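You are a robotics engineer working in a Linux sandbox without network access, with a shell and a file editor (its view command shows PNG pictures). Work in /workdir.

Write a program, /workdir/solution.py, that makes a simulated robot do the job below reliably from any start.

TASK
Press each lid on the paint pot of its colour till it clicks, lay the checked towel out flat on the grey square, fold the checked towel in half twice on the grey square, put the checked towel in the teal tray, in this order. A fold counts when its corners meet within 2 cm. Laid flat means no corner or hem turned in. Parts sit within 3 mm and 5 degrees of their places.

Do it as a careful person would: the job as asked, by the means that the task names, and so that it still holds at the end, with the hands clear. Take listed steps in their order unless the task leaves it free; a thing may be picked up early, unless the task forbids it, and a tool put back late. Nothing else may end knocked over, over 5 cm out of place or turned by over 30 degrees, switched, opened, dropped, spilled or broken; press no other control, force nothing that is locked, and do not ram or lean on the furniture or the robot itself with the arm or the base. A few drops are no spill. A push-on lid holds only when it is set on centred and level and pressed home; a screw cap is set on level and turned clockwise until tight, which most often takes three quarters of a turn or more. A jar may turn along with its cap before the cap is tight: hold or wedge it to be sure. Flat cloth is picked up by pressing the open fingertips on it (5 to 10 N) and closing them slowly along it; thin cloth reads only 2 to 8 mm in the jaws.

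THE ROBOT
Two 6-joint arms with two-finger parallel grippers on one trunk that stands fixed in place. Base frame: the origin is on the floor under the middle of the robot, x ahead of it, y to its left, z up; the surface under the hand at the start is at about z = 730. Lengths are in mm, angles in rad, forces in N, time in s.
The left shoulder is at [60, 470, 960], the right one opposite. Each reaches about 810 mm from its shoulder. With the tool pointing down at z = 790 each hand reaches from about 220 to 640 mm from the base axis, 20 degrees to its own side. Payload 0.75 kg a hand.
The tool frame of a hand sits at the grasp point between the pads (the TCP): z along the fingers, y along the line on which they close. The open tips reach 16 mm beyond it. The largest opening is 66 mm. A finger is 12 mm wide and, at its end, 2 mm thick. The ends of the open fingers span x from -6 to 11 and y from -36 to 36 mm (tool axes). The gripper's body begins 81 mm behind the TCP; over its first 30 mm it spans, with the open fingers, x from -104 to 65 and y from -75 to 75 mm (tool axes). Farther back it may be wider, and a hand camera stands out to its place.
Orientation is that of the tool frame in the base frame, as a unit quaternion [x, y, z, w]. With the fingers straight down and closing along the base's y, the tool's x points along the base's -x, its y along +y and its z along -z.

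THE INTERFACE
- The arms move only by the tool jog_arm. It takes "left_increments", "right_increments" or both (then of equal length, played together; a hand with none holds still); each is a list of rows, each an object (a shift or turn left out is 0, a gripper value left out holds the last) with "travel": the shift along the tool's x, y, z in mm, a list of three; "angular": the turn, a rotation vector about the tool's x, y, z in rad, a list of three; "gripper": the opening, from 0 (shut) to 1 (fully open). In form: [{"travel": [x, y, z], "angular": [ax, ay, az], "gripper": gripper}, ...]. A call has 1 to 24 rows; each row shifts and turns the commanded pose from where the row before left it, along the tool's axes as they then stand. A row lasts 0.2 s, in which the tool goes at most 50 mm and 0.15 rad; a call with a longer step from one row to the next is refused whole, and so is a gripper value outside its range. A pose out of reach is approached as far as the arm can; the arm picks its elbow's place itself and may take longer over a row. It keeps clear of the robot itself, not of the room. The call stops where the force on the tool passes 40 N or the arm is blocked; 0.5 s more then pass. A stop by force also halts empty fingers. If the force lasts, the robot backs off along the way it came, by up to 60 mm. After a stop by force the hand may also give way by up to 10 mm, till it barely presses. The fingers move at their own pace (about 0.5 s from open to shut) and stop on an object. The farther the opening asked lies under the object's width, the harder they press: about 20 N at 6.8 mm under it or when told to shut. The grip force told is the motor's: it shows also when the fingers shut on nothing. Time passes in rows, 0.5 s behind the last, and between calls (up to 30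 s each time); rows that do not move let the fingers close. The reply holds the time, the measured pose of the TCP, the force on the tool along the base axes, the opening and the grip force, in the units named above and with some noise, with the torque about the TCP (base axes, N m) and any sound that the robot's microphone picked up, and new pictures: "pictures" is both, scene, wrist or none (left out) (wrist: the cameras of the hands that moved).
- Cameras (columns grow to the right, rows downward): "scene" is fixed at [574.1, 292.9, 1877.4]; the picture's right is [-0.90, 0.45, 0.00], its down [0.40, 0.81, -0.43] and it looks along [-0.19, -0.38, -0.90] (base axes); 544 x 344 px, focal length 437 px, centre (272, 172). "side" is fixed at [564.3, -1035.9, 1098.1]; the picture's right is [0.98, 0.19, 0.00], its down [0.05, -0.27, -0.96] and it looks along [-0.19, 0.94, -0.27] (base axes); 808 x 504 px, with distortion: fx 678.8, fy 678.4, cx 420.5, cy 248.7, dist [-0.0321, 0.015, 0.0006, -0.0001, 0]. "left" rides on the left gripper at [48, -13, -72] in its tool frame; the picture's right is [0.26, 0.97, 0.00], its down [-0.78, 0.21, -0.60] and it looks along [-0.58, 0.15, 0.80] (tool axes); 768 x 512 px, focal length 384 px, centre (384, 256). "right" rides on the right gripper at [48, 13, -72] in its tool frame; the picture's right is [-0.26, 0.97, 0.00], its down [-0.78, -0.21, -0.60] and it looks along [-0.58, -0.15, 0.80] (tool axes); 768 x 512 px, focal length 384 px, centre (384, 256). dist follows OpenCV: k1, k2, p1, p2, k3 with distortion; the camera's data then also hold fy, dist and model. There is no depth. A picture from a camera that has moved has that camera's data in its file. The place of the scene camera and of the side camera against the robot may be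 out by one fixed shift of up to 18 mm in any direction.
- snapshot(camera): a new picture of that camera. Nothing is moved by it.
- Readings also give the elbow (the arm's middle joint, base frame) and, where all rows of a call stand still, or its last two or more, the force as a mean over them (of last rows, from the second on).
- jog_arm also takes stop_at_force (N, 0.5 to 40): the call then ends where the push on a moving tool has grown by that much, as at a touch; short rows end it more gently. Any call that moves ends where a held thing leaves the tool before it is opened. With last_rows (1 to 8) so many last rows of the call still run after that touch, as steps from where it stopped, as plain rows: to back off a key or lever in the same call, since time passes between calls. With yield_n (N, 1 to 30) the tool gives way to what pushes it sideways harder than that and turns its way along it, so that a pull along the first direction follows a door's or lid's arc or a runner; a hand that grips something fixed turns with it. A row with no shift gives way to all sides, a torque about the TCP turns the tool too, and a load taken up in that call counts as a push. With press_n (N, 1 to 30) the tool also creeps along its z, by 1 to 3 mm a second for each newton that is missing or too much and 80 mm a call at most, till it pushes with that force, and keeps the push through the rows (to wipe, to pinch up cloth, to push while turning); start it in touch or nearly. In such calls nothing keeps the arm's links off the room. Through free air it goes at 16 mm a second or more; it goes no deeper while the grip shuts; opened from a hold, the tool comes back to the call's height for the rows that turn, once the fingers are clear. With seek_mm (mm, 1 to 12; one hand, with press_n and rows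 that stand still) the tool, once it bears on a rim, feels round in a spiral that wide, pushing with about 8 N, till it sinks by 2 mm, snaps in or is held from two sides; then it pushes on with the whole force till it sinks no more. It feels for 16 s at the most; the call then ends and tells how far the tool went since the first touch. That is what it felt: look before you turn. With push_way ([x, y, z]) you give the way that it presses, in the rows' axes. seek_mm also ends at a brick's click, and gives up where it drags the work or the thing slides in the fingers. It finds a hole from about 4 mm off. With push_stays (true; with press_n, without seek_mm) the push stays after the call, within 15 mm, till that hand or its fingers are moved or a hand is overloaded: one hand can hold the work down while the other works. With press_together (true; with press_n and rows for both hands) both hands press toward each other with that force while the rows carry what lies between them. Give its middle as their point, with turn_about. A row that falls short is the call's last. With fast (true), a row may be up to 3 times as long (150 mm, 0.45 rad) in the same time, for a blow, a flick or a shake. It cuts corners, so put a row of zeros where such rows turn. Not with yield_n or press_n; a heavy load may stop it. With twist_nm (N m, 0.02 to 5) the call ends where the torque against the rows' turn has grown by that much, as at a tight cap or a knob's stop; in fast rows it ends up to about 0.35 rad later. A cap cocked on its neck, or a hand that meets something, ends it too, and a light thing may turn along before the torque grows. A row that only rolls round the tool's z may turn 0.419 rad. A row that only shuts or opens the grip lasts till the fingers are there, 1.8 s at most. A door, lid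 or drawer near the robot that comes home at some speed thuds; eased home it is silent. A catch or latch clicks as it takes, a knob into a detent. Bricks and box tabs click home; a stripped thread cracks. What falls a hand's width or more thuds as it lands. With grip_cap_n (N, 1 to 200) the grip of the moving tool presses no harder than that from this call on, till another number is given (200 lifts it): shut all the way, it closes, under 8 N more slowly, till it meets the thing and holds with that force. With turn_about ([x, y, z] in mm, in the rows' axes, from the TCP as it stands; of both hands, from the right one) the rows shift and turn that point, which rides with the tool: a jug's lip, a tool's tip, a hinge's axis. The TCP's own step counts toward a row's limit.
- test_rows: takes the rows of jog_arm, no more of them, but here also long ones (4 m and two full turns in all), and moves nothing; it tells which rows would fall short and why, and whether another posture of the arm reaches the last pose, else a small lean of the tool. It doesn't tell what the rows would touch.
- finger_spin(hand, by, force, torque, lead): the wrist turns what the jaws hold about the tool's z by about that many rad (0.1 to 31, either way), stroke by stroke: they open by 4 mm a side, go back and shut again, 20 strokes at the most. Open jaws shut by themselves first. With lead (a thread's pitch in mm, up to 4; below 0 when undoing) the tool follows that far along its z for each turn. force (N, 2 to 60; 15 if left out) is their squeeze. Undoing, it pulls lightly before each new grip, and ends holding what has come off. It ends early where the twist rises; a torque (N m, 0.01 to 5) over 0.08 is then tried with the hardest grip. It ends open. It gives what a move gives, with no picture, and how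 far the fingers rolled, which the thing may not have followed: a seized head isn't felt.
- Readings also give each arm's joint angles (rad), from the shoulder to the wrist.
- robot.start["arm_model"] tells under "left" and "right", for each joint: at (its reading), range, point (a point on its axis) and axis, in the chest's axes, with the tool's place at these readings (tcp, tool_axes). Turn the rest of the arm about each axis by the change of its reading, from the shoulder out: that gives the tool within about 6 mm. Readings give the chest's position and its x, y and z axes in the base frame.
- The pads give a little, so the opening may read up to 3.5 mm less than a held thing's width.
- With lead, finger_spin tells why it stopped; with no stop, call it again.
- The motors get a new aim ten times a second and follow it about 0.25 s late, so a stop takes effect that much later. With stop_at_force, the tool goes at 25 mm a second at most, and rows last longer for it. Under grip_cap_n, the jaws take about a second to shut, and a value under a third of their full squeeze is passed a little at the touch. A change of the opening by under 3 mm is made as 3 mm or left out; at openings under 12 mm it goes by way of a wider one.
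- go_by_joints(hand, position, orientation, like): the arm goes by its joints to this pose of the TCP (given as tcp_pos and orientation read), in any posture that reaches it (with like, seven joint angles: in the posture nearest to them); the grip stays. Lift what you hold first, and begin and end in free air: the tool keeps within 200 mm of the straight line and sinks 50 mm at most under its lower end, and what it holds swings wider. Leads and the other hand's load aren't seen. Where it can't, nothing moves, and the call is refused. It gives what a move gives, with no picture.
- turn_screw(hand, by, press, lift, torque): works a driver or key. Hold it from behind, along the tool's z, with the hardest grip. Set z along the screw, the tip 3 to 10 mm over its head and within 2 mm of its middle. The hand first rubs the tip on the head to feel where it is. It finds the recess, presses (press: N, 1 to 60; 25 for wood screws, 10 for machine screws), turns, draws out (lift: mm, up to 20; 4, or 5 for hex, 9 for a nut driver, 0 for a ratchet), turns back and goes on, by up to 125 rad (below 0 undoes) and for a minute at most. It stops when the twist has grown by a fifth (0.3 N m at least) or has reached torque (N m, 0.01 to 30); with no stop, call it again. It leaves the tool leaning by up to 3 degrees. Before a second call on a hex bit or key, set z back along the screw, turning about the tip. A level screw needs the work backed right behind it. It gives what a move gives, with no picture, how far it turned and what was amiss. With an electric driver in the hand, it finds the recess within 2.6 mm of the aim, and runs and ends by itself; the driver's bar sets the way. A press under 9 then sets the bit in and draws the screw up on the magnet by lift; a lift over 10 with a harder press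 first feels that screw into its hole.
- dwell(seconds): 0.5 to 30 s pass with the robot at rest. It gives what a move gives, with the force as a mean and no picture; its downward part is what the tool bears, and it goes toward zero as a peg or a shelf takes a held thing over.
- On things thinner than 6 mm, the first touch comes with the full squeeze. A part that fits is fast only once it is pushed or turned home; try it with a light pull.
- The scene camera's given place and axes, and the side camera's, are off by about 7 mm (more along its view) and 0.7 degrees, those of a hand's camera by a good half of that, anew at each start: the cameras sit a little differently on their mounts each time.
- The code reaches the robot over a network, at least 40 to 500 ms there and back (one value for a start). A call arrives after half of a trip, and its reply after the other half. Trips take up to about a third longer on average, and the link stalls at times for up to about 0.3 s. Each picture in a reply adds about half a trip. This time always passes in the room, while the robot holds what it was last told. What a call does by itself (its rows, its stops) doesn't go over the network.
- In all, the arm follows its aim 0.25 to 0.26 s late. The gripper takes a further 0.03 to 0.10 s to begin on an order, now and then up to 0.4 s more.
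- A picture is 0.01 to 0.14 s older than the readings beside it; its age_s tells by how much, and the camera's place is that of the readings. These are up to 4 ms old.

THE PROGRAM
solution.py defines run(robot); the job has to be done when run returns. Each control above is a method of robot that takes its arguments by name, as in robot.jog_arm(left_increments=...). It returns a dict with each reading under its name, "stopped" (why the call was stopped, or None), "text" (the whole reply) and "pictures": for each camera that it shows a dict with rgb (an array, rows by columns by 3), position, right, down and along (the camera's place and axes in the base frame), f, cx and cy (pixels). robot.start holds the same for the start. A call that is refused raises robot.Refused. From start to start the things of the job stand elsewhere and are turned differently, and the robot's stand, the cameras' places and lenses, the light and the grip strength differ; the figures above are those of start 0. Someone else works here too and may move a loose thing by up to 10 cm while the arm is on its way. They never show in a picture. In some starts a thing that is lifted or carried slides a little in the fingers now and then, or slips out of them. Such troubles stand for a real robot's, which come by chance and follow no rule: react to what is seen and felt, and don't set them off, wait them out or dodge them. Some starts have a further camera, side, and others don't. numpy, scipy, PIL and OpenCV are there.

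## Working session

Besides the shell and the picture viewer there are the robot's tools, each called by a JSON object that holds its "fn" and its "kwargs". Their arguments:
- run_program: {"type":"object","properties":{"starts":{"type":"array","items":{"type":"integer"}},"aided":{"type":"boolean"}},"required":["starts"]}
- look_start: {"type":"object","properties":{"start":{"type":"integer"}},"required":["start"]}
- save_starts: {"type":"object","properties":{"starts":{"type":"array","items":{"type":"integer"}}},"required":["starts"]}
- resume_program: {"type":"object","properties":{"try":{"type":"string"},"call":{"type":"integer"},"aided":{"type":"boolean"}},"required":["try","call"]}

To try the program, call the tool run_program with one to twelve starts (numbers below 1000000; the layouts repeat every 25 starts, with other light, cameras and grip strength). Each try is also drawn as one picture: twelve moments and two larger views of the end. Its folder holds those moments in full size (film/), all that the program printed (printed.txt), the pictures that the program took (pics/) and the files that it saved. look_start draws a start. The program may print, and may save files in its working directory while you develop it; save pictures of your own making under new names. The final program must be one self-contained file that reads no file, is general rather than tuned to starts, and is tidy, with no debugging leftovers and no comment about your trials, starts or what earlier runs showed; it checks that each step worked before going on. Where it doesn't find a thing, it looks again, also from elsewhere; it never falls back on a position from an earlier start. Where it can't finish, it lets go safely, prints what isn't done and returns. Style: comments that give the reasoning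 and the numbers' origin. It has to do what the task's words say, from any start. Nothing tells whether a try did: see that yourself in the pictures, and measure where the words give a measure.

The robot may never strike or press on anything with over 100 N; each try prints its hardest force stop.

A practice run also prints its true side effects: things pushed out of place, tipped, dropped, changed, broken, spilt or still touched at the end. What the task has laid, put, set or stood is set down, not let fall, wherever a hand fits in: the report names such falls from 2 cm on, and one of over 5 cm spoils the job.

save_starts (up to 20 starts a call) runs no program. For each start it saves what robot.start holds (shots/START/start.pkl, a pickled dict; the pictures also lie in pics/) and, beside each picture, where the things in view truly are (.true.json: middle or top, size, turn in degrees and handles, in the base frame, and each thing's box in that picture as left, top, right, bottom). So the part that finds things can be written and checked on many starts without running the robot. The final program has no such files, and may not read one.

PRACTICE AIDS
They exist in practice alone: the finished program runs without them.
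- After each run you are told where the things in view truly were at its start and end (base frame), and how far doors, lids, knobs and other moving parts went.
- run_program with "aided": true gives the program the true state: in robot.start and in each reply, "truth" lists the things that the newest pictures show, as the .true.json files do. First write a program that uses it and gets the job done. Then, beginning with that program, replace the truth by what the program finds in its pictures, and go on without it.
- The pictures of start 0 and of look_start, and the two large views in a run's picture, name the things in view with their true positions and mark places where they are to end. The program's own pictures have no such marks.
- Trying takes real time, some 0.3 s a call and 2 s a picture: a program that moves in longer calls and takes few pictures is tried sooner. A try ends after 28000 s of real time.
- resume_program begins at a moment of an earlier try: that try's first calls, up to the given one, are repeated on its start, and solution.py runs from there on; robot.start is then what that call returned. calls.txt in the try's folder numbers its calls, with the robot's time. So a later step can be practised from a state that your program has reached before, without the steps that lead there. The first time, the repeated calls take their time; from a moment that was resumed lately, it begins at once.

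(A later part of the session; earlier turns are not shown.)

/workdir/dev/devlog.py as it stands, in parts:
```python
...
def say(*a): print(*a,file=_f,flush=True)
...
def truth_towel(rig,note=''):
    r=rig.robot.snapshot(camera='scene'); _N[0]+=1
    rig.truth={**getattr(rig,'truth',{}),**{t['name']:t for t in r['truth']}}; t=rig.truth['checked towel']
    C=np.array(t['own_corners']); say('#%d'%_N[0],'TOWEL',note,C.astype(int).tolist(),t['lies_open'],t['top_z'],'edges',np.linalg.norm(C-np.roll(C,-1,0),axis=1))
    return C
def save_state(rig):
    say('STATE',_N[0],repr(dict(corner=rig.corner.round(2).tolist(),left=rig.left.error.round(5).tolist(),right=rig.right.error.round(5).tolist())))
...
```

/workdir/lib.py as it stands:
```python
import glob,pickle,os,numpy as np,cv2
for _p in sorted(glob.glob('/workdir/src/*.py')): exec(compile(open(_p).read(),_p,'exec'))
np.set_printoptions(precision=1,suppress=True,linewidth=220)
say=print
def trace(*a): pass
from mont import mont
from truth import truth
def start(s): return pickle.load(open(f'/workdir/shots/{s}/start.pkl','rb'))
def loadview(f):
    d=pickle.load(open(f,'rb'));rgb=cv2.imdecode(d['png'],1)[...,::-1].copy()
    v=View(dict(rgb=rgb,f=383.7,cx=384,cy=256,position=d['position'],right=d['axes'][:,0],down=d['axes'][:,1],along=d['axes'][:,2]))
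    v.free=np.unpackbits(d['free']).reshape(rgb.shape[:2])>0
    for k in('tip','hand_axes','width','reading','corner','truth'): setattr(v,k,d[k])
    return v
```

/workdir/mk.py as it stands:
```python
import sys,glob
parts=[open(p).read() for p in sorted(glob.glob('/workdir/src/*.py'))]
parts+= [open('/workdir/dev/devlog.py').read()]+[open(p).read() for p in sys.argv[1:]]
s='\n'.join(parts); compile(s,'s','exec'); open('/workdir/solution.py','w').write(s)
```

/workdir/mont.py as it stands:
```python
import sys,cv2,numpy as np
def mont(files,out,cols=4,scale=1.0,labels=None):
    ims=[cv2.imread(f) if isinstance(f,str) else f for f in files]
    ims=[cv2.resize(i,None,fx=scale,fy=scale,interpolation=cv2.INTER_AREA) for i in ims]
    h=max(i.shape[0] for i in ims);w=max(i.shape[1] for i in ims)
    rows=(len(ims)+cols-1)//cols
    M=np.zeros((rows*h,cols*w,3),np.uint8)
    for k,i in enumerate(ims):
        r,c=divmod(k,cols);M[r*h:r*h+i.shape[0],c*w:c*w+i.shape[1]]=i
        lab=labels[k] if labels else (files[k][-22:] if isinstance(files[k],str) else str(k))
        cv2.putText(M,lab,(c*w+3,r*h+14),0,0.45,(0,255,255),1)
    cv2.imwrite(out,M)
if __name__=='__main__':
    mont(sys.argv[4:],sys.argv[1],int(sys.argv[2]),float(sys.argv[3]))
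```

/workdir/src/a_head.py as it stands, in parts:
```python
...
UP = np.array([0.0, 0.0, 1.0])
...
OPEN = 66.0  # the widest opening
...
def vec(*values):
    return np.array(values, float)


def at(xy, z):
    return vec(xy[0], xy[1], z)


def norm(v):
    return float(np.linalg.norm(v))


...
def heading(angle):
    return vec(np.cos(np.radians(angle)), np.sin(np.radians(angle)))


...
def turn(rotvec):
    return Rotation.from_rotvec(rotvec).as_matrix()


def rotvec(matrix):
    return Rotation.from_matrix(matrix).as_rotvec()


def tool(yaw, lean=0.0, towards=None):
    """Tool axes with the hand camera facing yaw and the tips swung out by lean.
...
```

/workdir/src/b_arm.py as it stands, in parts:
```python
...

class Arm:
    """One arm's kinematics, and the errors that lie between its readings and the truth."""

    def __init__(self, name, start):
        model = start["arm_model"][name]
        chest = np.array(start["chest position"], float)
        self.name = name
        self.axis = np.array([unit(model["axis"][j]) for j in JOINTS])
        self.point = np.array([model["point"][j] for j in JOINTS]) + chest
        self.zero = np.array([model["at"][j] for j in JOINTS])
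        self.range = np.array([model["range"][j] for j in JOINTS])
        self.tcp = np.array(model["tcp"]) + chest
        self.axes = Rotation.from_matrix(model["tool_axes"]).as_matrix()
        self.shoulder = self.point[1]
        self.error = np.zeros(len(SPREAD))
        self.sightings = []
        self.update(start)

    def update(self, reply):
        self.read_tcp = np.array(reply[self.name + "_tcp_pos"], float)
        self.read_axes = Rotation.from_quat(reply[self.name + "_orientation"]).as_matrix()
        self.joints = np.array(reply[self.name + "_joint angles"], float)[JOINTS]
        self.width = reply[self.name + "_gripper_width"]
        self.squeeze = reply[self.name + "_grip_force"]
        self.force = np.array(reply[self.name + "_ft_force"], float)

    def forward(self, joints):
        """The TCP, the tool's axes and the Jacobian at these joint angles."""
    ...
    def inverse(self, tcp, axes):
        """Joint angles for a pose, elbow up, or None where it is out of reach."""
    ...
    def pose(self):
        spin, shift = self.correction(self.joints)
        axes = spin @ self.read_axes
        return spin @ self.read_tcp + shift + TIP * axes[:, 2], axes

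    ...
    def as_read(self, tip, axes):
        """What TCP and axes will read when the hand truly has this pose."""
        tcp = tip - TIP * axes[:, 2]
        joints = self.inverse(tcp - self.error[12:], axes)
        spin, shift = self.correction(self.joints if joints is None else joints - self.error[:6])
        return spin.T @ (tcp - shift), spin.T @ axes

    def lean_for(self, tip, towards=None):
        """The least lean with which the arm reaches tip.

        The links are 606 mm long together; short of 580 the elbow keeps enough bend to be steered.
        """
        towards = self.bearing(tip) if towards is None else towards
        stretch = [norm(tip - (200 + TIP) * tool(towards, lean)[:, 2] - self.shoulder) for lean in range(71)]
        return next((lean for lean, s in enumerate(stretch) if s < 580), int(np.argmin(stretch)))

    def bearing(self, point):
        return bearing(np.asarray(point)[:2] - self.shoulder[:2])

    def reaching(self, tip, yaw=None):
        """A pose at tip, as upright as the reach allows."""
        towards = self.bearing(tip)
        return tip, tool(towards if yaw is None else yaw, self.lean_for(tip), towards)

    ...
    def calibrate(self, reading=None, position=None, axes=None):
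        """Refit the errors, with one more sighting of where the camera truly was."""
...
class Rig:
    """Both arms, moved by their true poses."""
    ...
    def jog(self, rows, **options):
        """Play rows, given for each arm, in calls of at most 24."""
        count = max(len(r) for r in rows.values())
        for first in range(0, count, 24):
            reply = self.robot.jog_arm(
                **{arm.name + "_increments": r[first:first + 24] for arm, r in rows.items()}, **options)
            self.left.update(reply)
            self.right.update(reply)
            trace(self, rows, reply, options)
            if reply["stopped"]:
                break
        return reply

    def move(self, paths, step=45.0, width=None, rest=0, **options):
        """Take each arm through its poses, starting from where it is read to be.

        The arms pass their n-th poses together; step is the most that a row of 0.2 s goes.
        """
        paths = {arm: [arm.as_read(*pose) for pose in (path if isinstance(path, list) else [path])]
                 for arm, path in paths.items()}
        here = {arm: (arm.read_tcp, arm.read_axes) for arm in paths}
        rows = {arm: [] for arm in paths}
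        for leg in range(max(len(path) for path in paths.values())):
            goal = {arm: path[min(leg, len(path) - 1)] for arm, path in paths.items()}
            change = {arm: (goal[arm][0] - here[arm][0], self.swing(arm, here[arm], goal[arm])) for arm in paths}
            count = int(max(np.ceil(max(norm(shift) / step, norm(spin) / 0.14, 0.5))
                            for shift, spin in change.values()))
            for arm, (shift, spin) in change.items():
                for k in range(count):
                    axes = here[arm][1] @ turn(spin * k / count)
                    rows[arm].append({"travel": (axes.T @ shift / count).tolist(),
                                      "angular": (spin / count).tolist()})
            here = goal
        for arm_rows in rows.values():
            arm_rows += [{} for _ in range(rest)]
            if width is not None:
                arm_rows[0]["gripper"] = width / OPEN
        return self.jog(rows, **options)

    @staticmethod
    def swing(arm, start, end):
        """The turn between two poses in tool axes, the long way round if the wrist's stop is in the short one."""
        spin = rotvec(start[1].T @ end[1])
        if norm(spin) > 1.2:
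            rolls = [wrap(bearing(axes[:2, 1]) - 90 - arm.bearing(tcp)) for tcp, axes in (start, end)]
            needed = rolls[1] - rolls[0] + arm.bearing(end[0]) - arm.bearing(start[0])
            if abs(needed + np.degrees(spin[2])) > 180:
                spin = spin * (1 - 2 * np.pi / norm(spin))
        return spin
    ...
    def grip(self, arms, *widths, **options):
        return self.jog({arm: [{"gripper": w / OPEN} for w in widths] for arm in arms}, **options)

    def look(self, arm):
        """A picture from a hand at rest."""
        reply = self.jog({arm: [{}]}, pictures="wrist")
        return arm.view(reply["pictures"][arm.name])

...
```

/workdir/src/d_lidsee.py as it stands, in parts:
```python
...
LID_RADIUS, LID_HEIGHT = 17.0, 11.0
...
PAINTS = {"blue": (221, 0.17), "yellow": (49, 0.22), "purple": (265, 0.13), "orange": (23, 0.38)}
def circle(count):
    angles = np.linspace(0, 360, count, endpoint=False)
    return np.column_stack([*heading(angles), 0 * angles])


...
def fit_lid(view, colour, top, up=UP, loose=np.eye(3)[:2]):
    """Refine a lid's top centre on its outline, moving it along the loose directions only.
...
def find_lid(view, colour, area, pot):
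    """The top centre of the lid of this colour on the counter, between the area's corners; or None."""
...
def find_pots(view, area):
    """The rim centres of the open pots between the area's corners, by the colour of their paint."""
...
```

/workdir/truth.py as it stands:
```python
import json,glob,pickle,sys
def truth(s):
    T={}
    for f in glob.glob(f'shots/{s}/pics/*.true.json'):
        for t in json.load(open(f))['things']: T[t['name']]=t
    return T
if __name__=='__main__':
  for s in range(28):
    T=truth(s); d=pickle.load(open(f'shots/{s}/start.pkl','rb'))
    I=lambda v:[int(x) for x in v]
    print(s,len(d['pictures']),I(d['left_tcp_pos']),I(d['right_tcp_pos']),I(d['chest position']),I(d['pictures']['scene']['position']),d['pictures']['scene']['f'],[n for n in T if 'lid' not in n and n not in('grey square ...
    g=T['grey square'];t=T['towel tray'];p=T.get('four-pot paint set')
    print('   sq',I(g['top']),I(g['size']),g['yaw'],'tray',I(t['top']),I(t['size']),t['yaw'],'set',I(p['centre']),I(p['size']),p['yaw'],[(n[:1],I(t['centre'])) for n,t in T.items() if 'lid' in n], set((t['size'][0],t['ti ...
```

```bash
cd /workdir; cat > tmp/t12.py <<'E'
from lib import *
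im=np.full((9*190,12*150,3),255,np.uint8);row=0
for s in(3,9,14):
    D=pickle.load(open(f'runs/010_start{s}/fr.pkl','rb'))
    for out in D:
        off=np.array([0]+[o[1] for o in out]);q=np.array([np.zeros(6)]+[o[3] for o in out]);tau=np.array([o[4] for o in out])
        for j in range(6):
            pts=np.column_stack([150*j+75+off*30,190*row+95-q[:,j]*30]).astype(np.int32)
            cv2.rectangle(im,(150*j,190*row),(150*j+150,190*row+190),(200,200,200))
            cv2.polylines(im,[pts],False,(200,0,0))
            for p in pts: cv2.circle(im,tuple(p.tolist()),2,(0,0,200),-1)
            lag=(off-q[:,j])[1:]
            pts=np.column_stack([150*(j+6)+75+(lag-lag.mean())*50,190*row+95-tau[:,j]*[30,30,30,300,300,300][j]]).astype(np.int32)
            cv2.rectangle(im,(150*(j+6),190*row),(150*(j+7),190*row+190),(200,200,200))
            for p in pts: cv2.circle(im,tuple(p.tolist()),2,(0,120,0),-1)
        lag=off[1:,None]-q[1:]
        np.set_printoptions(precision=2)
        print(s,'b up-down',(lag[[3,4,21]].mean(0)-lag[[12,13,14]].mean(0))/2,'tau',(tau[[3,4,21]].mean(0)-tau[[12,13,14]].mean(0))/2,'mid',(tau[[3,4,21]].mean(0)+tau[[12,13,14]].mean(0))/2)
        row+=1
cv2.imwrite('tmp/a.png',im)
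print(np.column_stack([off,q]))
E
python3 -c "exec(open('tmp/t12.py').read())"
```

```text
3 b up-down [0.12 0.88 0.42 0.21 0.15 0.14] tau [-0.03 -0.69 -0.54 -0.06 -0.07 -0.03] mid [ 0.13  0.19  0.07  0.06 -0.03 -0.01]
3 b up-down [0.17 1.47 0.02 0.3  0.4  0.15] tau [-0.14 -0.96 -0.61 -0.1  -0.09 -0.02] mid [-0.03  0.14  0.01 -0.02 -0.05 -0.  ]
3 b up-down [0.21 0.92 0.41 0.19 0.28 0.11] tau [ 0.12 -0.75 -0.48 -0.   -0.1  -0.02] mid [-0.08  0.17  0.01 -0.01 -0.05  0.  ]
9 b up-down [0.12 0.83 0.48 0.29 0.16 0.07] tau [-0.1  -0.73 -0.76 -0.1  -0.2  -0.03] mid [ 0.17  0.15  0.08  0.09 -0.01  0.  ]
9 b up-down [0.18 1.21 0.34 0.23 0.29 0.17] tau [-0.18 -0.9  -0.68 -0.11 -0.19 -0.02] mid [ 0.03  0.2   0.02  0.02 -0.05  0.  ]
9 b up-down [ 0.2   1.03  0.29  0.25  0.32 -0.01] tau [-0.19 -0.72 -0.52 -0.1  -0.11 -0.01] mid [-0.03  0.29  0.16 -0.01  0.   -0.01]
14 b up-down [0.19 0.75 0.54 0.14 0.19 0.31] tau [-0.09 -0.65 -0.67 -0.12 -0.19 -0.03] mid [ 0.08  0.21 -0.    0.04 -0.12 -0.  ]
14 b up-down [0.21 1.16 0.39 0.13 0.05 0.19] tau [-0.03 -0.71 -0.15 -0.06  0.11 -0.01] mid [ 0.07  0.36  0.28  0.03  0.07 -0.01]
14 b up-down [0.13 0.93 0.44 0.3  0.27 0.04] tau [-0.07 -0.83 -0.64 -0.07 -0.15 -0.03] mid [-0.08  0.12  0.06 -0.02  0.01  0.01]
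[[ 0.    0.    0.    0.    0.    0.    0.  ]
 [ 0.4  -0.13  0.39  0.07  0.55  0.72 -0.29]
 [ 0.8   0.36  0.35  0.21  0.72  0.93 -0.04]
 [ 1.2   0.69  0.37  0.58  1.09  1.54  0.55]
 [ 1.6   1.    0.38  0.78  1.48  2.07  0.65]
 [ 2.    1.47  0.42  1.5   1.72  2.22  1.34]
 [ 1.6   1.32  0.54  1.5   1.73  2.47  1.19]
 [ 1.2   0.9   0.53  1.17  1.41  2.3   0.59]
 [ 0.8   0.52  0.52  1.1   1.1   1.49  0.52]
 [ 0.4   0.02  0.52  0.3   0.76  1.41 -0.29]
 [ 0.   -0.44  0.41  0.14  0.49  0.9  -1.08]
 [-0.4  -0.74  0.12 -0.39 -0.26  0.73 -1.07]
 [-0.8  -1.13 -0.44 -0.66 -0.56 -0.06 -1.19]
 [-1.2  -1.64 -0.68 -1.11 -0.63 -0.21 -2.17]
 [-1.6  -2.03 -1.17 -1.36 -1.05 -0.8  -2.34]
 [-2.   -2.25 -1.54 -1.88 -1.48 -1.   -2.84]
 [-1.6  -2.25 -1.51 -1.95 -1.22 -1.04 -2.98]
 [-1.2  -1.86 -1.55 -1.72 -1.04 -1.04 -2.18]
 [-0.8  -1.5  -1.56 -1.51 -0.56 -0.41 -1.97]
 [-0.4  -1.01 -1.57 -1.08 -0.33  0.07 -1.19]
 [-0.   -0.48 -1.52 -0.59 -0.18  0.2  -0.75]
 [ 0.4  -0.23 -1.08 -0.26  0.42  0.72 -0.45]
 [ 0.8   0.06 -0.55 -0.07  1.03  1.27 -0.35]
 [ 0.8   0.1  -0.58 -0.02  1.08  1.36 -0.34]
 [ 0.8   0.15 -0.63  0.34  1.01  1.2  -0.25]
 [-1.5  -1.9  -0.66 -1.7  -0.78 -0.33 -2.46]
 [-1.5  -1.89 -0.86 -1.7  -0.91 -0.44 -2.38]
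 [-1.5  -1.92 -0.89 -1.72 -0.96 -0.5  -2.38]]
```

View /workdir/tmp/a.png

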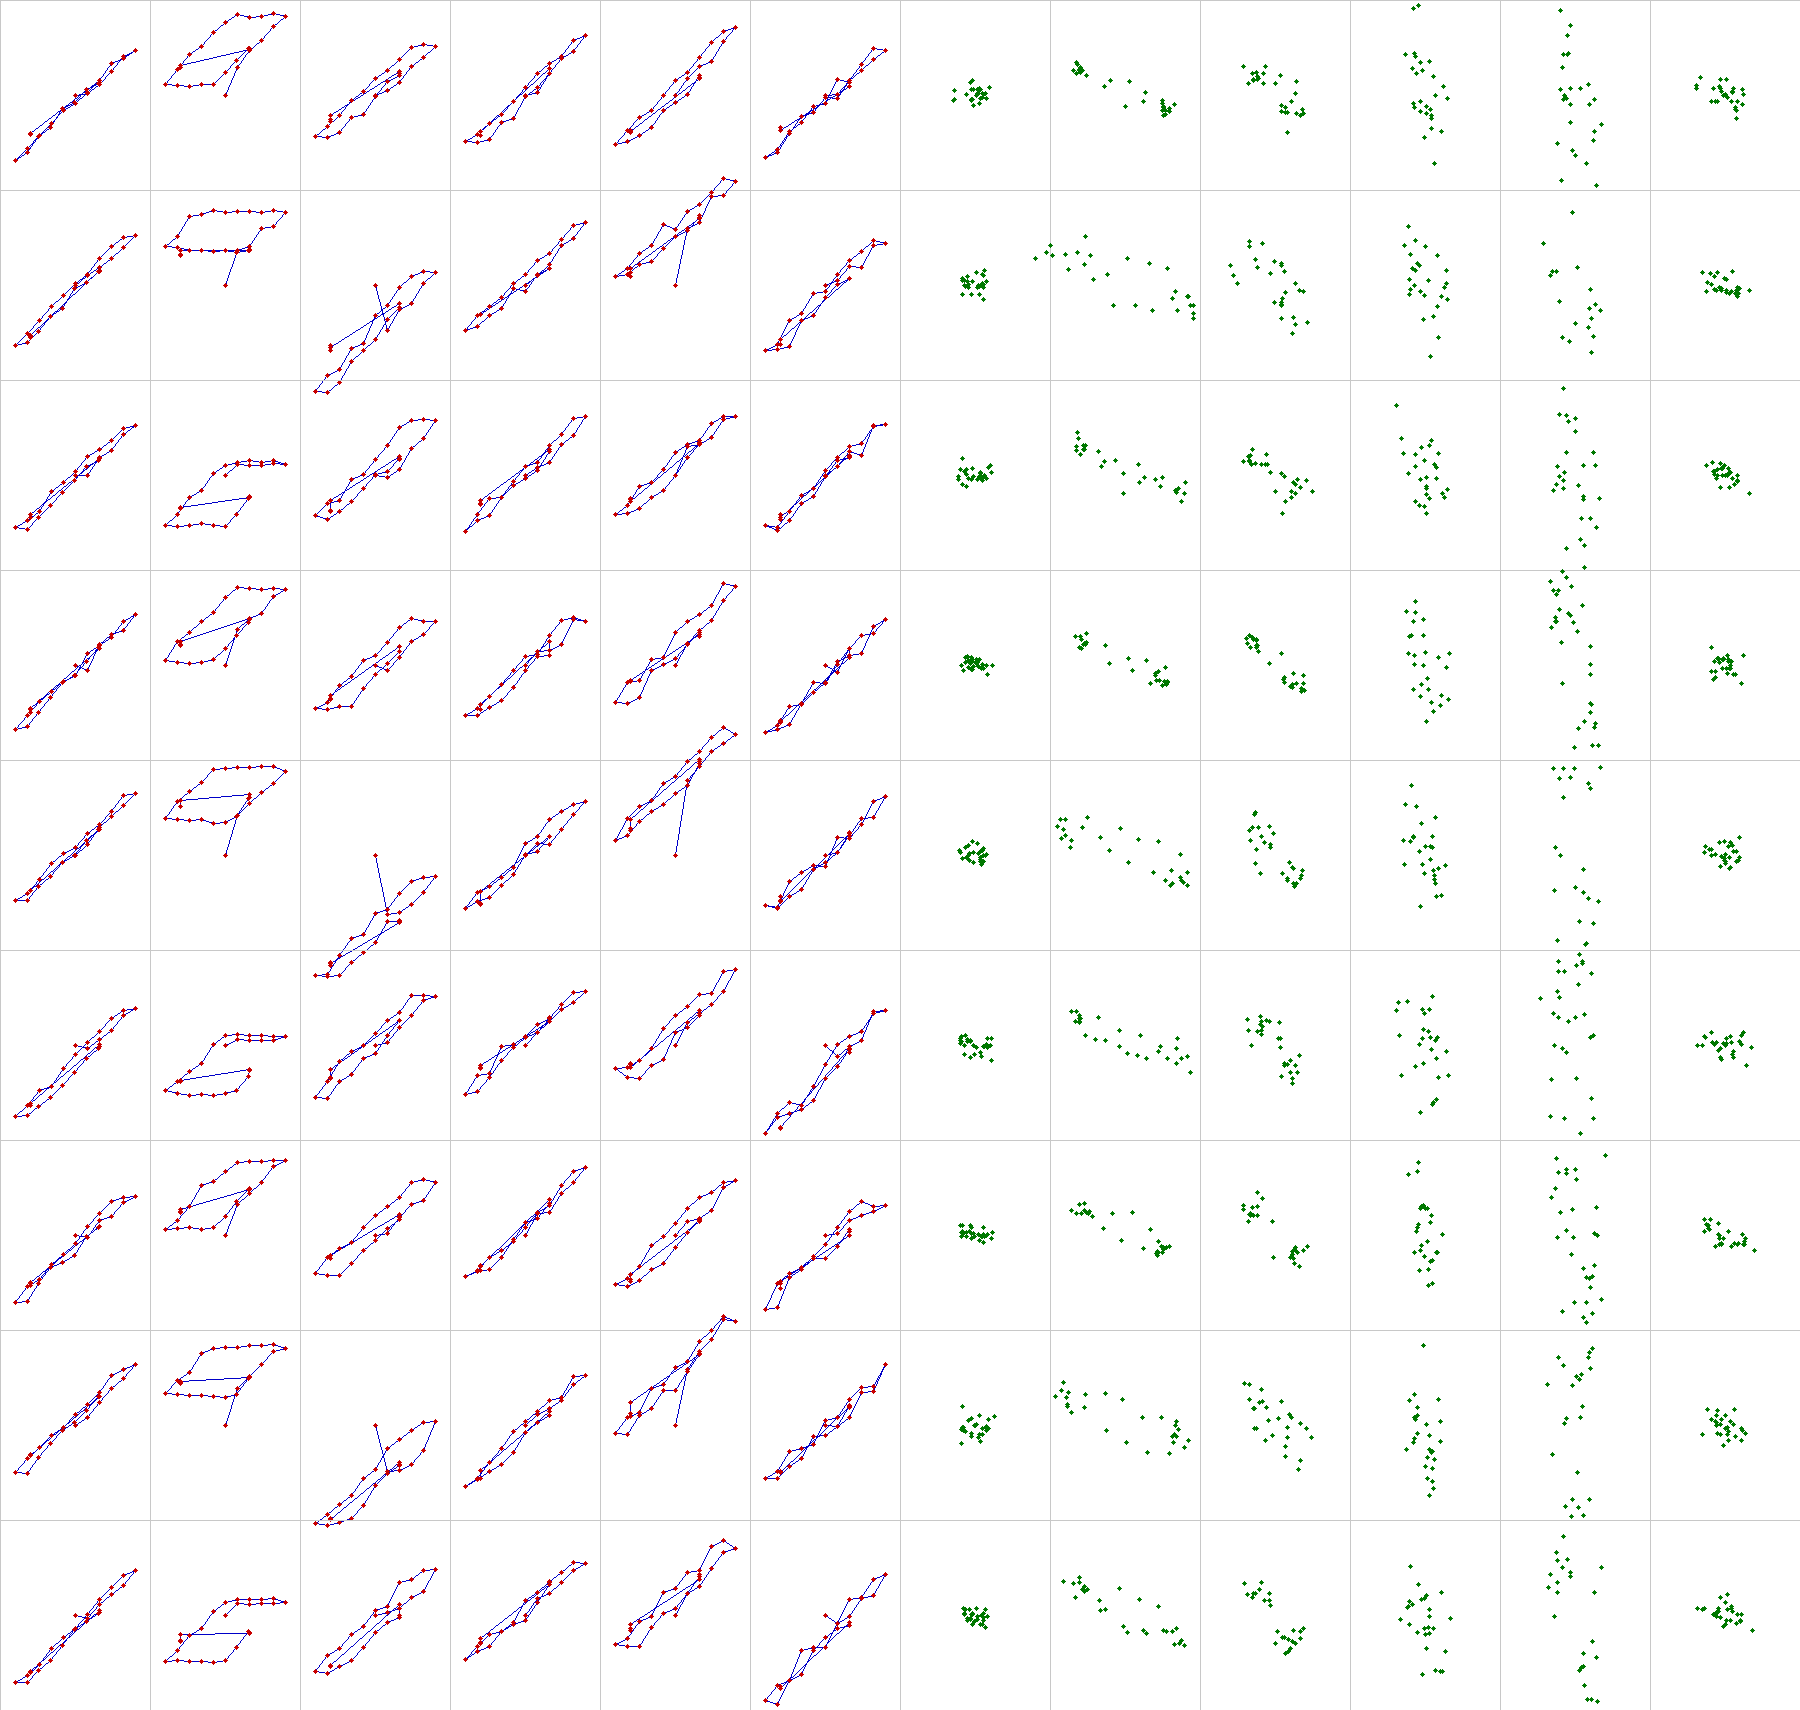

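```bash
cd /workdir; python3 - <<'E'
p='/workdir/src/b_arm.py';s=open(p).read()
old=s[s.index('    def move(self, paths'):s.index('    @staticmethod\n    def swing')]
new='''    def move(self, paths, step=45.0, width=None, rest=0, **options):
        """Take each arm through its poses, starting from where it is read to be.

        The arms pass their n-th poses together; step is the most that a row of 0.2 s goes.
        """
        paths = {arm: [arm.as_read(*pose) for pose in (path if isinstance(path, list) else [path])]
                 for arm, path in paths.items()}
        poses = {arm: [(arm.read_tcp, arm.read_axes)] for arm in paths}
        for leg in range(max(len(path) for path in paths.values())):
            self.extend(poses, {arm: path[min(leg, len(path) - 1)] for arm, path in paths.items()}, step, 0.13)
        led = {arm: arm.with_lead(poses[arm]) for arm in paths}
        commands = {arm: led[arm][:1] for arm in paths}
        for goals in list(zip(*led.values()))[1:]:
            self.extend(commands, dict(zip(led, goals)), 49.9, 0.149)  # the limits of a row
        rows = {arm: [{"travel": (axes.T @ (next_tcp - tcp)).tolist(), "angular": rotvec(axes.T @ next_axes).tolist()}
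                      for (tcp, axes), (next_tcp, next_axes) in zip(path, path[1:])] + [{} for _ in range(rest)]
                for arm, path in commands.items()}
        if width is not None:
            for arm_rows in rows.values():
                arm_rows[0]["gripper"] = width / OPEN
        return self.jog(rows, **options)

    def extend(self, paths, goals, step, radians):
        """Continue each arm's list of poses to its goal, all in the same number of even steps."""
        change = {arm: (goals[arm][0] - path[-1][0], self.swing(arm, path[-1], goals[arm]))
                  for arm, path in paths.items()}
        count = int(max(np.ceil(max(norm(shift) / step, norm(spin) / radians, 0.5))
                        for shift, spin in change.values()))
        for arm, (shift, spin) in change.items():
            tcp, axes = paths[arm][-1]
            paths[arm] += [(tcp + shift * k / count, axes @ turn(spin * k / count)) for k in range(1, count + 1)]

'''
s=s.replace(old,new)
s=s.replace('''            if reply["stopped"]:
                break
''','''            if reply["stopped"]:
                for arm in rows:  # a stop sets the command to where the hand is
                    arm.lead = np.zeros(6)
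                break
''')
s=s.replace('''        self.sightings = []
''','''        self.sightings = []
        self.lead = np.zeros(6)  # by how much each joint's command is ahead of the joint
''')
s=s.replace('''    def lean_for(''','''    def with_lead(self, poses):
        """The commands for a run of read poses: each joint is led by its friction, the way it is to go."""
        commands, last = [], None
        for tcp, axes in poses:
            joints = self.inverse(tcp, axes)
            if joints is not None:
                # The shoulder's friction grows with its load, and so with the reach.
                friction = FRICTION + np.eye(6)[1] * np.radians(0.0017) * norm((tcp - self.shoulder)[:2])
                if last is not None:
                    # A very small turn takes up only part of the lead, so that it cannot overshoot by much.
                    self.lead = np.clip(self.lead + 6 * (joints - last), -friction, friction)
                last = joints
            twist = self.forward(self.joints if last is None else last)[2] @ self.lead
            commands.append((tcp + twist[:3], turn(twist[3:]) @ axes))
        return commands

    def lean_for(''')
s=s.replace('''

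class Arm:''','''# How far each joint trails its command, measured by stepping it to and fro.
FRICTION = np.radians([0.1, 0.3, 0.38, 0.15, 0.18, 0.1])


class Arm:''')
open(p,'w').write(s)
E
cat > dev/e9.py <<'E'
def txt(r): say('   TXT',[l for l in r['text'].split('\n') if not l.startswith(('time_s','left_','right_','right joints','chest','stops so'))])
def run(robot):
    rig=Rig(robot)
    calibrate(rig); save_state(rig)
    a=rig.right; c=rig.corner
    area=(c+(-25,-490),c+(515,0))
    pots={};lids={}
    for xy,yaw in (((150,-200),-70),((330,-300),-90),((200,-300),-20)):
        rig.move({a:a.reaching(at(c+xy,980),yaw)},width=66)
        v=rig.look(a); pots.update(find_pots(v,area))
        for col in PAINTS:
            l=find_lid(v,col,area,pots.get(col))
            if l is not None: lids[col]=l
    say(pots,lids)
    for k,col in enumerate(PAINTS):
        if col not in lids or col not in pots: continue
        l=lids[col]; yaw=a.bearing(l)
        rig.move({a:[(at(l,860),tool(yaw)),(at(l,785),tool(yaw))]},width=52)
        v=rig.look(a); l,sh=fit_lid(v,col,l); say('lid',col,l,sh)
        if sh<0.5: continue
        rig.move({a:(at(l,750),tool(yaw))},step=20)
        rig.move({a:(at(l,741),tool(yaw))},step=10)
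        rig.move({a:(at(l,734),tool(yaw))},step=7)
        rig.grip([a],0)
        tip,R=a.pose(); held=R.T@(l-tip); say('held guess',held)
        rig.move({a:(at(l,810),tool(yaw))},step=25)
        if a.width<30: continue
        v=rig.look(a); tip,R=a.pose()
        top,sh=fit_lid(v,col,tip+R@held,-R[:,2],R.T[:2]); say('held xy',R.T@(top-tip),sh)
        held=R.T@(top-tip)
        p=pots[col]; yaw=a.bearing(p); R=tool(yaw); out=at(heading(yaw),0)
        rig.move({a:[(at(p+out*22,830),R),(at(p+out*22,812),R)]})
        v=rig.look(a); q=find_pots(v,(p[:2]-30,p[:2]+30)); say('pot',p,q); p=q.get(col,p)
        goal=p+UP*LID_HEIGHT-R@held+vec(0,[0,2,0,-2][k],0)
        say('GOAL',goal)
        for dz,dr in ((20,-4),(11,-1),(6,0),(3,0)): rig.move({a:(goal+UP*dz+out*dr,R)},step=10)
        rig.move({a:(goal-UP*2,R)},step=3)
        r=rig.move({a:(goal-UP*6,R)},step=2); txt(r)
        rig.look(a)
        rig.grip([a],48)
        rig.move({a:(at(p,815),R)},step=20); v=rig.look(a)
        t,sh=fit_lid(v,col,p+UP*5,UP,np.eye(3)); say('on pot',t-p,sh)
        if sh<0.5 or t[2]<765: continue
        rig.move({a:(at(t,792),R)},step=10,width=10); rig.move({a:(at(t,784),R)},step=10)
        r=rig.move({a:(at(t,765),R)},step=3,stop_at_force=5); txt(r)
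        for f in (8,13,18,23,28):
            r=rig.jog({a:[{}]*6},press_n=f); txt(r)
            if 'click' in r['text']: break
        rig.move({a:(at(p,830),R)},step=20); rig.grip([a],50); v=rig.look(a)
        t,sh=fit_lid(v,col,p+UP*5,UP,np.eye(3)); say('on pot',t-p,sh)
    truth_towel(rig)
E
python3 mk.py dev/e9.py
```

```text
(no output)
```

{"fn": "run_program", "kwargs": {"starts": [3,9], "aided": true}}

```text
start 3: the program ran to its end; ended at 184 s after 120 calls; force stops 0; side effects: none; picture: runs/011_start3/film.png
truly, at the start (base frame, mm): four-pot paint set middle [448.0, -371.0, 750.0], turned -88.0 degrees; blue paint lid middle [410.0, -449.0, 735.0], turned -44.0 degrees; yellow paint lid middle [282.0, -402.0, 735.0], turned 35.0 degrees; purple paint lid middle [263.0, -271.0, 735.0], turned -177.0 degrees; orange paint lid middle [469.0, -273.0, 735.0], turned -80.0 degrees; checked towel middle [346.0, -118.0, 747.0], its own corners [[270.0, 24.0, 749.0], [266.0, -66.0, 731.0], [480.0, -183.0, 731.0], [465.0, -134.0, 733.0]], 24% lying open; grey square top [480.0, 295.0, 730.0], turned -90.0 degrees; towel tray top [622.0, -160.0, 734.0], turned -90.0 degrees; teal tray middle [622.0, -160.0, 742.0], turned -90.0 degrees
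truly, at the end (base frame, mm): four-pot paint set middle [456.0, -370.0, 750.0], turned -89.0 degrees; blue paint lid middle [375.0, -372.0, 769.0], turned -30.0 degrees; yellow paint lid middle [282.0, -402.0, 735.0], turned 35.0 degrees; purple paint lid middle [483.0, -369.0, 769.0], turned 150.0 degrees; orange paint lid middle [537.0, -368.0, 769.0], turned -93.0 degrees; checked towel middle [346.0, -118.0, 747.0], its own corners [[270.0, 24.0, 749.0], [266.0, -66.0, 731.0], [480.0, -183.0, 731.0], [465.0, -134.0, 733.0]], 24% lying open; grey square top [480.0, 295.0, 730.0], turned -90.0 degrees; towel tray top [622.0, -160.0, 734.0], turned -90.0 degrees; teal tray middle [622.0, -160.0, 742.0], turned -90.0 degrees; yellow t-shirt middle [447.0, 699.0, 782.0], its own corners (two of the hem, then the upper outer ends) [[544.0, 730.0, 779.0], [541.0, 666.0, 785.0], [475.0, 644.0, 780.0], [468.0, 755.0, 780.0]], the middle of its top edge [546.0, 700.0, 777.0], 27% lying open; folded yellow t-shirt middle [465.0, 693.0, 760.0], turned -89.0 degrees; folded yellow t-shirt middle [460.0, 697.0, 740.0], turned -91.0 degrees

start 9: the program ran to its end; ended at 225 s after 151 calls; force stops 0; side effects: none; picture: runs/011_start9/film.png
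truly, at the start (base frame, mm): four-pot paint set middle [422.0, -487.0, 750.0], turned -93.0 degrees; blue paint lid middle [269.0, -422.0, 735.0], turned 26.0 degrees; yellow paint lid middle [251.0, -360.0, 735.0], turned 175.0 degrees; purple paint lid middle [320.0, -336.0, 735.0], turned 146.0 degrees; orange paint lid middle [365.0, -410.0, 735.0], turned -167.0 degrees; checked towel middle [384.0, -223.0, 750.0], its own corners [[333.0, -113.0, 731.0], [300.0, -173.0, 731.0], [474.0, -338.0, 737.0], [407.0, -223.0, 787.0]], 23% lying open; grey square top [480.0, 195.0, 730.0], turned -90.0 degrees; towel tray top [600.0, -249.0, 734.0], turned -82.0 degrees; teal tray middle [600.0, -249.0, 742.0], turned -82.0 degrees
truly, at the end (base frame, mm): four-pot paint set middle [435.0, -487.0, 750.0], turned -94.0 degrees; blue paint lid middle [354.0, -481.0, 770.0], turned 8.0 degrees; yellow paint lid middle [408.0, -485.0, 769.0], turned 140.0 degrees; purple paint lid middle [462.0, -489.0, 769.0], turned 114.0 degrees; orange paint lid middle [516.0, -493.0, 769.0], turned 179.0 degrees; checked towel middle [384.0, -223.0, 750.0], its own corners [[333.0, -113.0, 731.0], [300.0, -173.0, 731.0], [474.0, -338.0, 737.0], [407.0, -223.0, 787.0]], 23% lying open; grey square top [480.0, 195.0, 730.0], turned -90.0 degrees; towel tray top [600.0, -249.0, 734.0], turned -82.0 degrees; teal tray middle [600.0, -249.0, 742.0], turned -82.0 degrees; yellow t-shirt middle [447.0, 599.0, 782.0], its own corners (two of the hem, then the upper outer ends) [[544.0, 630.0, 779.0], [541.0, 566.0, 785.0], [475.0, 544.0, 780.0], [468.0, 655.0, 780.0]], the middle of its top edge [546.0, 600.0, 777.0], 27% lying open; folded yellow t-shirt middle [465.0, 593.0, 760.0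], turned -89.0 degrees; folded yellow t-shirt middle [460.0, 597.0, 740.0], turned -91.0 degrees
```

```bash
cd /workdir; sed -n '/^#21/,$p' runs/011_start9/log.txt | grep -v -E 'look|TXT \[\]' | cut -c1-150 | sed 's/roll//; s/stopped in row.*/STOP/' | head -135; grep -E 'on pot|TXT .[^]]|GOAL' runs/011_start3/log.txt | cut -c1-170
```

```text
#21 run r t=51/69 [ 385.2 -283.4  982.1]  0.4 lean 0 F [5 3 0] w 66.1 0.0 
#23 run r t=55/75 [ 562.3 -381.7  972.3]  -0.9 lean 1 F [-7 -2 -2] w 66.1 0.0 
#25 run r t=60/81 [ 434.9 -383.1  983.7]  0.3 lean 0 F [5 0 1] w 66.1 0.1 
{'blue': array([ 342.5, -481.1,  771. ]), 'yellow': array([ 396.1, -484.1,  771. ]), 'purple': array([ 449.9, -487.2,  771. ]), 'orange': array([ 503.
#27 run r t=64/86 [ 273.  -419.7  788.6]  -0.0 lean 1 F [1 1 2] w 51.9 0.1 
lid blue [ 271.7 -419.4  741. ] 0.7916666666666666
#29 run r t=66/89 [ 272.5 -419.5  751. ]  0.1 lean 0 F [ 2 -1  1] w 51.9 0.0 
#30 run r t=67/90 [ 270.  -419.2  740.1]  0.0 lean 0 F [1 0 2] w 51.9 0.0 
#31 run r t=68/90 [ 271.7 -419.2  734.9]  0.0 lean 0 F [-3  1  2] w 51.9 0.1 
#32 run/grip r t=69/92 [ 272.7 -419.3  734.6]  -0.1 lean 0 F [-3  0  4] w 32.8 29.7 
held guess [ 0.9  0.2 -6.4]
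#33 run r t=70/94 [ 270.7 -419.5  809. ]  0.1 lean 0 F [-2  0 -3] w 32.8 29.6 
held xy [ 0.2  0.3 -6.4] 0.4861111111111111
#35 run r t=73/98 [ 359.1 -480.2  809.4]  0.1 lean 1 F [-2  0  1] w 32.8 29.3 
pot [ 342.5 -481.1  771. ] {'blue': array([ 342.7, -480.5,  771. ])}
GOAL [ 343.  -480.8  775.6]
#37 run r t=75/102 [ 344.7 -481.4  798. ]  -0.0 lean 0 F [ 5  0 -1] w 32.8 29.6 
#38 run r t=76/103 [ 341.9 -480.2  787. ]  0.1 lean 0 F [0 0 2] w 32.8 29.8 
#39 run r t=77/105 [ 341.3 -480.4  781.4]  -0.0 lean 0 F [-2  0  1] w 32.8 29.8 
#40 run r t=78/106 [ 342.8 -480.3  777.9]  0.1 lean 0 F [-4  0  1] w 32.8 30.3 
#41 run r t=79/107 [ 344.4 -480.7  774.4]  0.2 lean 0 F [2 0 2] w 32.8 29.9 
#42 run r t=81/109 [ 342.5 -481.5  769.5]  -0.2 lean 0 F [2 1 3] w 32.8 29.4 
#44 run/grip r t=82/112 [ 342.1 -481.5  769.1]  -0.2 lean 0 F [2 0 1] w 47.8 0.2 
#45 run r t=84/113 [ 342.1 -479.4  814.1]  0.1 lean 0 F [-3  0 -3] w 47.8 0.1 
on pot [ 1.2 -1.2  0.3] 0.9444444444444444
#47 run r t=86/116 [ 344.6 -482.   792.8]  0.1 lean 0 F [1 0 2] w 9.6 0.1 
#48 run r t=87/116 [ 344.6 -482.1  784.7]  0.1 lean 0 F [1 0 2] w 9.6 0.1 
#49 run r t=89/118 [ 344.6 -481.8  777.1]  0.1 lean 0 F [0 1 5] w 9.6 0.0 STOP
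   TXT ["STOP
#50 run r t=90/120 [ 345.3 -481.8  777. ]  0.0 lean 0 F [-3  0 15] w 9.6 0.0 
#51 run r t=92/122 [ 345.6 -481.8  777.1]  0.0 lean 0 F [-5 -2 20] w 9.6 0.0 
#52 run r t=94/124 [ 345.7 -481.9  777. ]  0.0 lean 0 F [-6  0 22] w 9.6 0.1 
#53 run r t=96/126 [ 346.2 -482.   776.9]  0.0 lean 1 F [-8  0 28] w 9.6 0.1 
#54 run r t=98/128 [ 346.7 -481.9  776.8]  0.0 lean 1 F [-9  1 31] w 9.6 0.0 
#55 run r t=99/130 [ 339.3 -480.1  818.8]  0.0 lean 1 F [-2  0 -3] w 9.6 0.1 
#56 run/grip r t=100/131 [ 339.4 -480.   819.8]  0.0 lean 1 F [-1  1 -2] w 49.6 0.2 
on pot [ 2.9 -1.3  0.2] 0.9583333333333334
#58 run r t=104/134 [ 252.4 -359.   788.1]  -0.3 lean 0 F [1 0 1] w 52.5 0.0 
lid yellow [ 254.6 -356.2  741. ] 0.9027777777777778
#60 run r t=106/137 [ 253.9 -357.1  749.9]  -0.0 lean 1 F [-2 -1  2] w 52.5 0.0 
#61 run r t=107/137 [ 257.3 -354.7  741.2]  -0.0 lean 0 F [2 0 2] w 52.5 0.1 
#62 run r t=108/138 [ 253.6 -355.4  733.2]  0.3 lean 0 F [1 1 2] w 52.5 0.1 
#63 run/grip r t=110/140 [ 252.9 -356.1  732.8]  0.3 lean 0 F [2 0 4] w 33.1 30.0 
held guess [-1.4 -1.  -8.2]
#64 run r t=111/142 [ 254.1 -357.3  809.7]  -0.3 lean 0 F [ 0 -1 -4] w 33.1 30.0 
held xy [-0.7  0.1 -8.2] 0.4166666666666667
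#66 run r t=114/146 [ 412.7 -482.7  807.9]  0.8 lean 1 F [-3  1  1] w 33.1 30.2 
pot [ 396.1 -484.1  771. ] {'yellow': array([ 398., -484.,  771.])}
GOAL [ 397.3 -482.   773.8]
#68 run r t=116/150 [ 397.6 -482.8  796. ]  -0.1 lean 0 F [ 4 -1 -1] w 33.1 30.4 
#69 run r t=118/151 [ 396.5 -481.5  784.6]  0.3 lean 0 F [2 0 2] w 33.1 30.3 
#70 run r t=118/152 [ 396.  -482.   780.1]  0.0 lean 0 F [-4  0  1] w 33.1 30.5 
#71 run r t=119/153 [ 399.5 -481.3  777.2]  -0.2 lean 1 F [1 0 2] w 33.1 29.9 
#72 run r t=120/155 [ 398.2 -481.2  774.4]  -0.0 lean 0 F [ 0  0 12] w 33.1 30.0 
#73 run r t=122/156 [ 398.9 -481.8  773.5]  0.2 lean 1 F [-5  2 20] w 33.1 30.1 
#75 run/grip r t=124/160 [ 394.6 -482.4  764.5]  0.2 lean 1 F [2 0 2] w 48.1 0.1 
#76 run r t=125/161 [ 397.2 -484.4  814.6]  -0.0 lean 0 F [-2  0 -3] w 48.1 0.1 
on pot [-2.5  2.1  7.1] 0.9861111111111112
#78 run r t=128/164 [ 396.2 -481.2  792.9]  0.2 lean 0 F [0 0 1] w 10.1 0.0 
#79 run r t=128/164 [ 396.4 -481.2  784.3]  0.0 lean 0 F [0 1 2] w 10.1 0.1 
#80 run r t=130/166 [ 396.4 -482.1  777. ]  -0.0 lean 0 F [-2  0  4] w 10.1 0.1 STOP
   TXT ["STOP
#81 run r t=132/169 [ 397.8 -482.1  776.8]  -0.0 lean 0 F [-4  1 11] w 10.1 0.0 
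#82 run r t=134/171 [ 399.  -482.1  775.9]  -0.0 lean 1 F [-4  0 17] w 10.1 0.4 
   TXT ['heard: snap']
#83 run r t=136/173 [ 399.2 -482.2  775.8]  -0.0 lean 1 F [-6  0 20] w 10.1 0.1 
#84 run r t=138/175 [ 399.6 -482.2  775.8]  0.0 lean 1 F [-9  0 28] w 10.1 0.3 
#85 run r t=140/177 [ 400.1 -482.3  775.7]  0.0 lean 1 F [-10   0  32] w 10.1 0.1 
#86 run r t=141/179 [ 393.7 -481.9  814.9]  0.1 lean 1 F [-1  0 -3] w 10.1 0.0 
#87 run/grip r t=142/179 [ 394.5 -482.   816. ]  0.1 lean 1 F [-1  0 -3] w 50.2 0.0 
on pot [0.5 2.2 6.1] 1.0
#89 run r t=145/183 [ 319.8 -336.8  786.5]  -0.5 lean 1 F [2 0 2] w 53.1 0.0 
lid purple [ 323.4 -332.2  741. ] 0.8888888888888888
#91 run r t=147/186 [ 322.9 -333.   750.4]  0.0 lean 0 F [-2 -1  1] w 53.1 0.0 
#92 run r t=148/186 [ 325.  -331.   741.6]  0.1 lean 1 F [1 2 2] w 53.1 0.1 
#93 run r t=149/187 [ 321.5 -332.7  733.1]  0.1 lean 0 F [-3  0  2] w 53.1 0.0 
#94 run/grip r t=150/188 [ 322.5 -332.3  733. ]  0.1 lean 0 F [-3 -2  4] w 33.1 30.1 
held guess [-0.8 -0.4 -8. ]
#95 run r t=152/190 [ 322.8 -332.9  808.3]  -0.2 lean 0 F [-1  0 -2] w 33.3 30.0 
held xy [-0.9  1.  -8. ] 0.5972222222222222
#97 run r t=155/195 [ 466.  -483.6  806.2]  0.8 lean 1 F [-3  0  2] w 33.3 30.7 
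pot [ 449.9 -487.2  771. ] {'purple': array([ 452.7, -486.1,  771. ])}
GOAL [ 451.8 -487.   774. ]
#99 run r t=157/199 [ 453.3 -487.2  797.1]  0.1 lean 1 F [ 4 -1 -1] w 33.3 29.7 
#100 run r t=158/200 [ 450.9 -487.8  785.7]  -0.3 lean 0 F [2 0 2] w 33.3 29.6 
#101 run r t=159/202 [ 451.1 -486.5  779.7]  0.1 lean 0 F [-4  0  1] w 33.3 29.9 
#102 run r t=160/203 [ 451.2 -487.1  776.2]  0.1 lean 0 F [-4  0  1] w 33.3 29.9 
#103 run r t=161/204 [ 452.  -487.1  771.7]  0.1 lean 0 F [-4  0  1] w 33.3 30.3 
#104 run r t=162/207 [ 453.1 -486.9  768.6]  0.1 lean 0 F [ 0 -1  2] w 33.3 30.1 
#106 run/grip r t=164/211 [ 451.5 -486.6  766.8]  0.2 lean 0 F [2 0 1] w 48.4 0.1 
#107 run r t=166/212 [ 453.6 -486.1  814.8]  -0.3 lean 0 F [-1 -1 -2] w 48.4 0.1 
on pot [ 5.4 -2.4 -4.7] 1.0
#109 run r t=168/215 [ 457.5 -486.8  792.2]  0.3 lean 0 F [-4  1  1] w 10.4 0.1 
#110 run r t=169/216 [ 458.4 -488.8  784.6]  0.1 lean 0 F [-4  1  2] w 10.4 0.0 
#111 run r t=171/218 [ 460.2 -489.4  777. ]  -0.3 lean 0 F [-2 -1  6] w 10.4 0.0 STOP
   TXT ["STOP
#112 run r t=173/221 [ 461.5 -489.5  776.9]  -0.5 lean 1 F [-4  1  9] w 10.4 0.0 
#113 run r t=174/224 [ 463.1 -489.6  776. ]  -0.4 lean 1 F [-6 -1 17] w 10.4 0.1 
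   TXT ['heard: snap']
#114 run r t=176/227 [ 463.5 -489.7  776. ]  -0.4 lean 1 F [-5  0 20] w 10.4 0.0 
#115 run r t=178/229 [ 464.3 -489.6  775.9]  -0.4 lean 1 F [-9  1 27] w 10.4 0.1 
#116 run r t=180/231 [ 465.  -489.6  776. ]  -0.4 lean 2 F [-12   0  31] w 10.4 0.1 
#117 run r t=182/233 [ 448.8 -484.7  808.2]  0.2 lean 2 F [ 1 -1 -3] w 10.4 0.1 
#118 run/grip r t=183/234 [ 448.6 -484.3  810. ]  0.3 lean 2 F [ 3 -1 -2] w 50.2 0.1 
on pot [ 9.9 -2.1 -6.6] 0.9305555555555556
#120 run r t=185/238 [ 365.7 -409.8  786.2]  -0.2 lean 0 F [1 0 1] w 50.2 0.0 
lid orange [ 367.7 -407.8  741. ] 0.9166666666666666
#122 run r t=188/240 [ 366.7 -408.6  751.3]  -0.0 lean 0 F [1 0 2] w 50.2 0.0 
#123 run r t=189/241 [ 368.1 -406.9  740.3]  -0.0 lean 0 F [1 0 2] w 50.2 0.0 
#124 run r t=190/242 [ 367.1 -407.1  733.6]  -0.1 lean 0 F [-2  0  2] w 50.2 0.0 
#125 run/grip r t=191/243 [ 369.  -407.1  733.2]  0.1 lean 0 F [-3  0  2] w 33.3 30.1 
held guess [ 1.4 -0.5 -7.8]
#126 run r t=193/245 [ 365.2 -409.3  809.4]  -0.2 lean 0 F [-1  0 -3] w 33.3 29.8 
held xy [ 0.  -0.1 -7.8] 0.6388888888888888
#128 run r t=196/250 [ 519.9 -488.2  805.6]  0.7 lean 2 F [-4  0  1] w 33.3 29.8 
pot [ 503.7 -490.4  771. ] {'orange': array([ 510.5, -490.1,  771. ])}
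GOAL [ 510.6 -491.9  774.2]
#130 run r t=198/253 [ 511.  -492.1  798.1]  -0.3 lean 1 F [ 5 -1 -2] w 33.3 30.5 
#131 run r t=199/254 [ 509.4 -491.4  784.9]  0.1 lean 0 F [-1  0  1] w 33.3 29.8 
#132 run r t=200/255 [ 510.3 -492.5  780. ]  -0.1 lean 0 F [-4  0  1] w 33.3 30.1 
#133 run r t=201/257 [ 511.9 -490.5  778.4]  0.3 lean 0 F [0 0 1] w 33.3 29.4 
#134 run r t=202/258 [ 510.7 -492.5  773.2]  -0.2 lean 0 F [0 0 4] w 33.3 30.7 
#135 run r t=203/260 [ 509.4 -492.   767.9]  0.1 lean 0 F [-2  0  5] w 33.3 29.8 
#137 run/grip r t=205/264 [ 510.1 -492.   766.2]  0.1 lean 0 F [ 0 -1  2] w 48.4 0.1 
#138 run r t=207/265 [ 509.5 -491.1  813.1]  0.1 lean 0 F [-1  1 -2] w 48.4 0.0 
on pot [-1.5 -1.6  5.1] 1.0
#140 run r t=209/268 [ 510.4 -491.5  793.7]  -0.1 lean 0 F [ 2 -1  2] w 10.4 0.0 
#141 run r t=210/269 [ 509.6 -490.7  784.1]  0.2 lean 0 F [2 0 2] w 10.4 0.1 
#142 run r t=212/271 [ 509.6 -491.7  776.9]  0.0 lean 0 F [0 0 7] w 10.4 0.1 STOP
   TXT ["STOP
#143 run r t=214/274 [ 510.8 -491.7  777.1]  0.0 lean 1 F [-1  1  8] w 10.4 0.0 
#144 run r t=216/277 [ 514.4 -491.6  776.3]  -0.0 lean 2 F [-4 -1 15] w 10.4 0.1 
   TXT ['heard: snap']
#145 run r t=218/280 [ 515.2 -491.9  776. ]  0.0 lean 2 F [-5  1 21] w 10.4 0.0 
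#146 run r t=219/282 [ 515.7 -491.9  776. ]  0.0 lean 2 F [-10   0  25] w 10.4 0.0 
GOAL [ 356.6 -369.   775. ]
on pot [ 0.5 -1.5  1.2] 0.9305555555555556
   TXT ['heard: snap', "stopped in row 6 (right hand): the force on the tool changed by as much as was asked; the commanded pose now lies on the row's line, as far along 
on pot [ 4.5 -0.2 -0.2] 0.9305555555555556
GOAL [ 465.8 -366.   773.6]
on pot [ 2.7  0.3 -2.5] 0.9722222222222222
   TXT ["stopped in row 6 (right hand): the force on the tool changed by as much as was asked; the commanded pose now lies on the row's line, as far along as the tool got
   TXT ['heard: snap']
on pot [ 2.5  0.7 -2.1] 0.8472222222222222
GOAL [ 520.9 -365.8  775.4]
on pot [-1.5 -1.5  5.6] 0.9861111111111112
   TXT ["stopped in row 6 (right hand): the force on the tool changed by as much as was asked; the commanded pose now lies on the row's line, as far along as the tool got
   TXT ['heard: snap']
on pot [4.5 0.2 4.1] 0.8472222222222222
```

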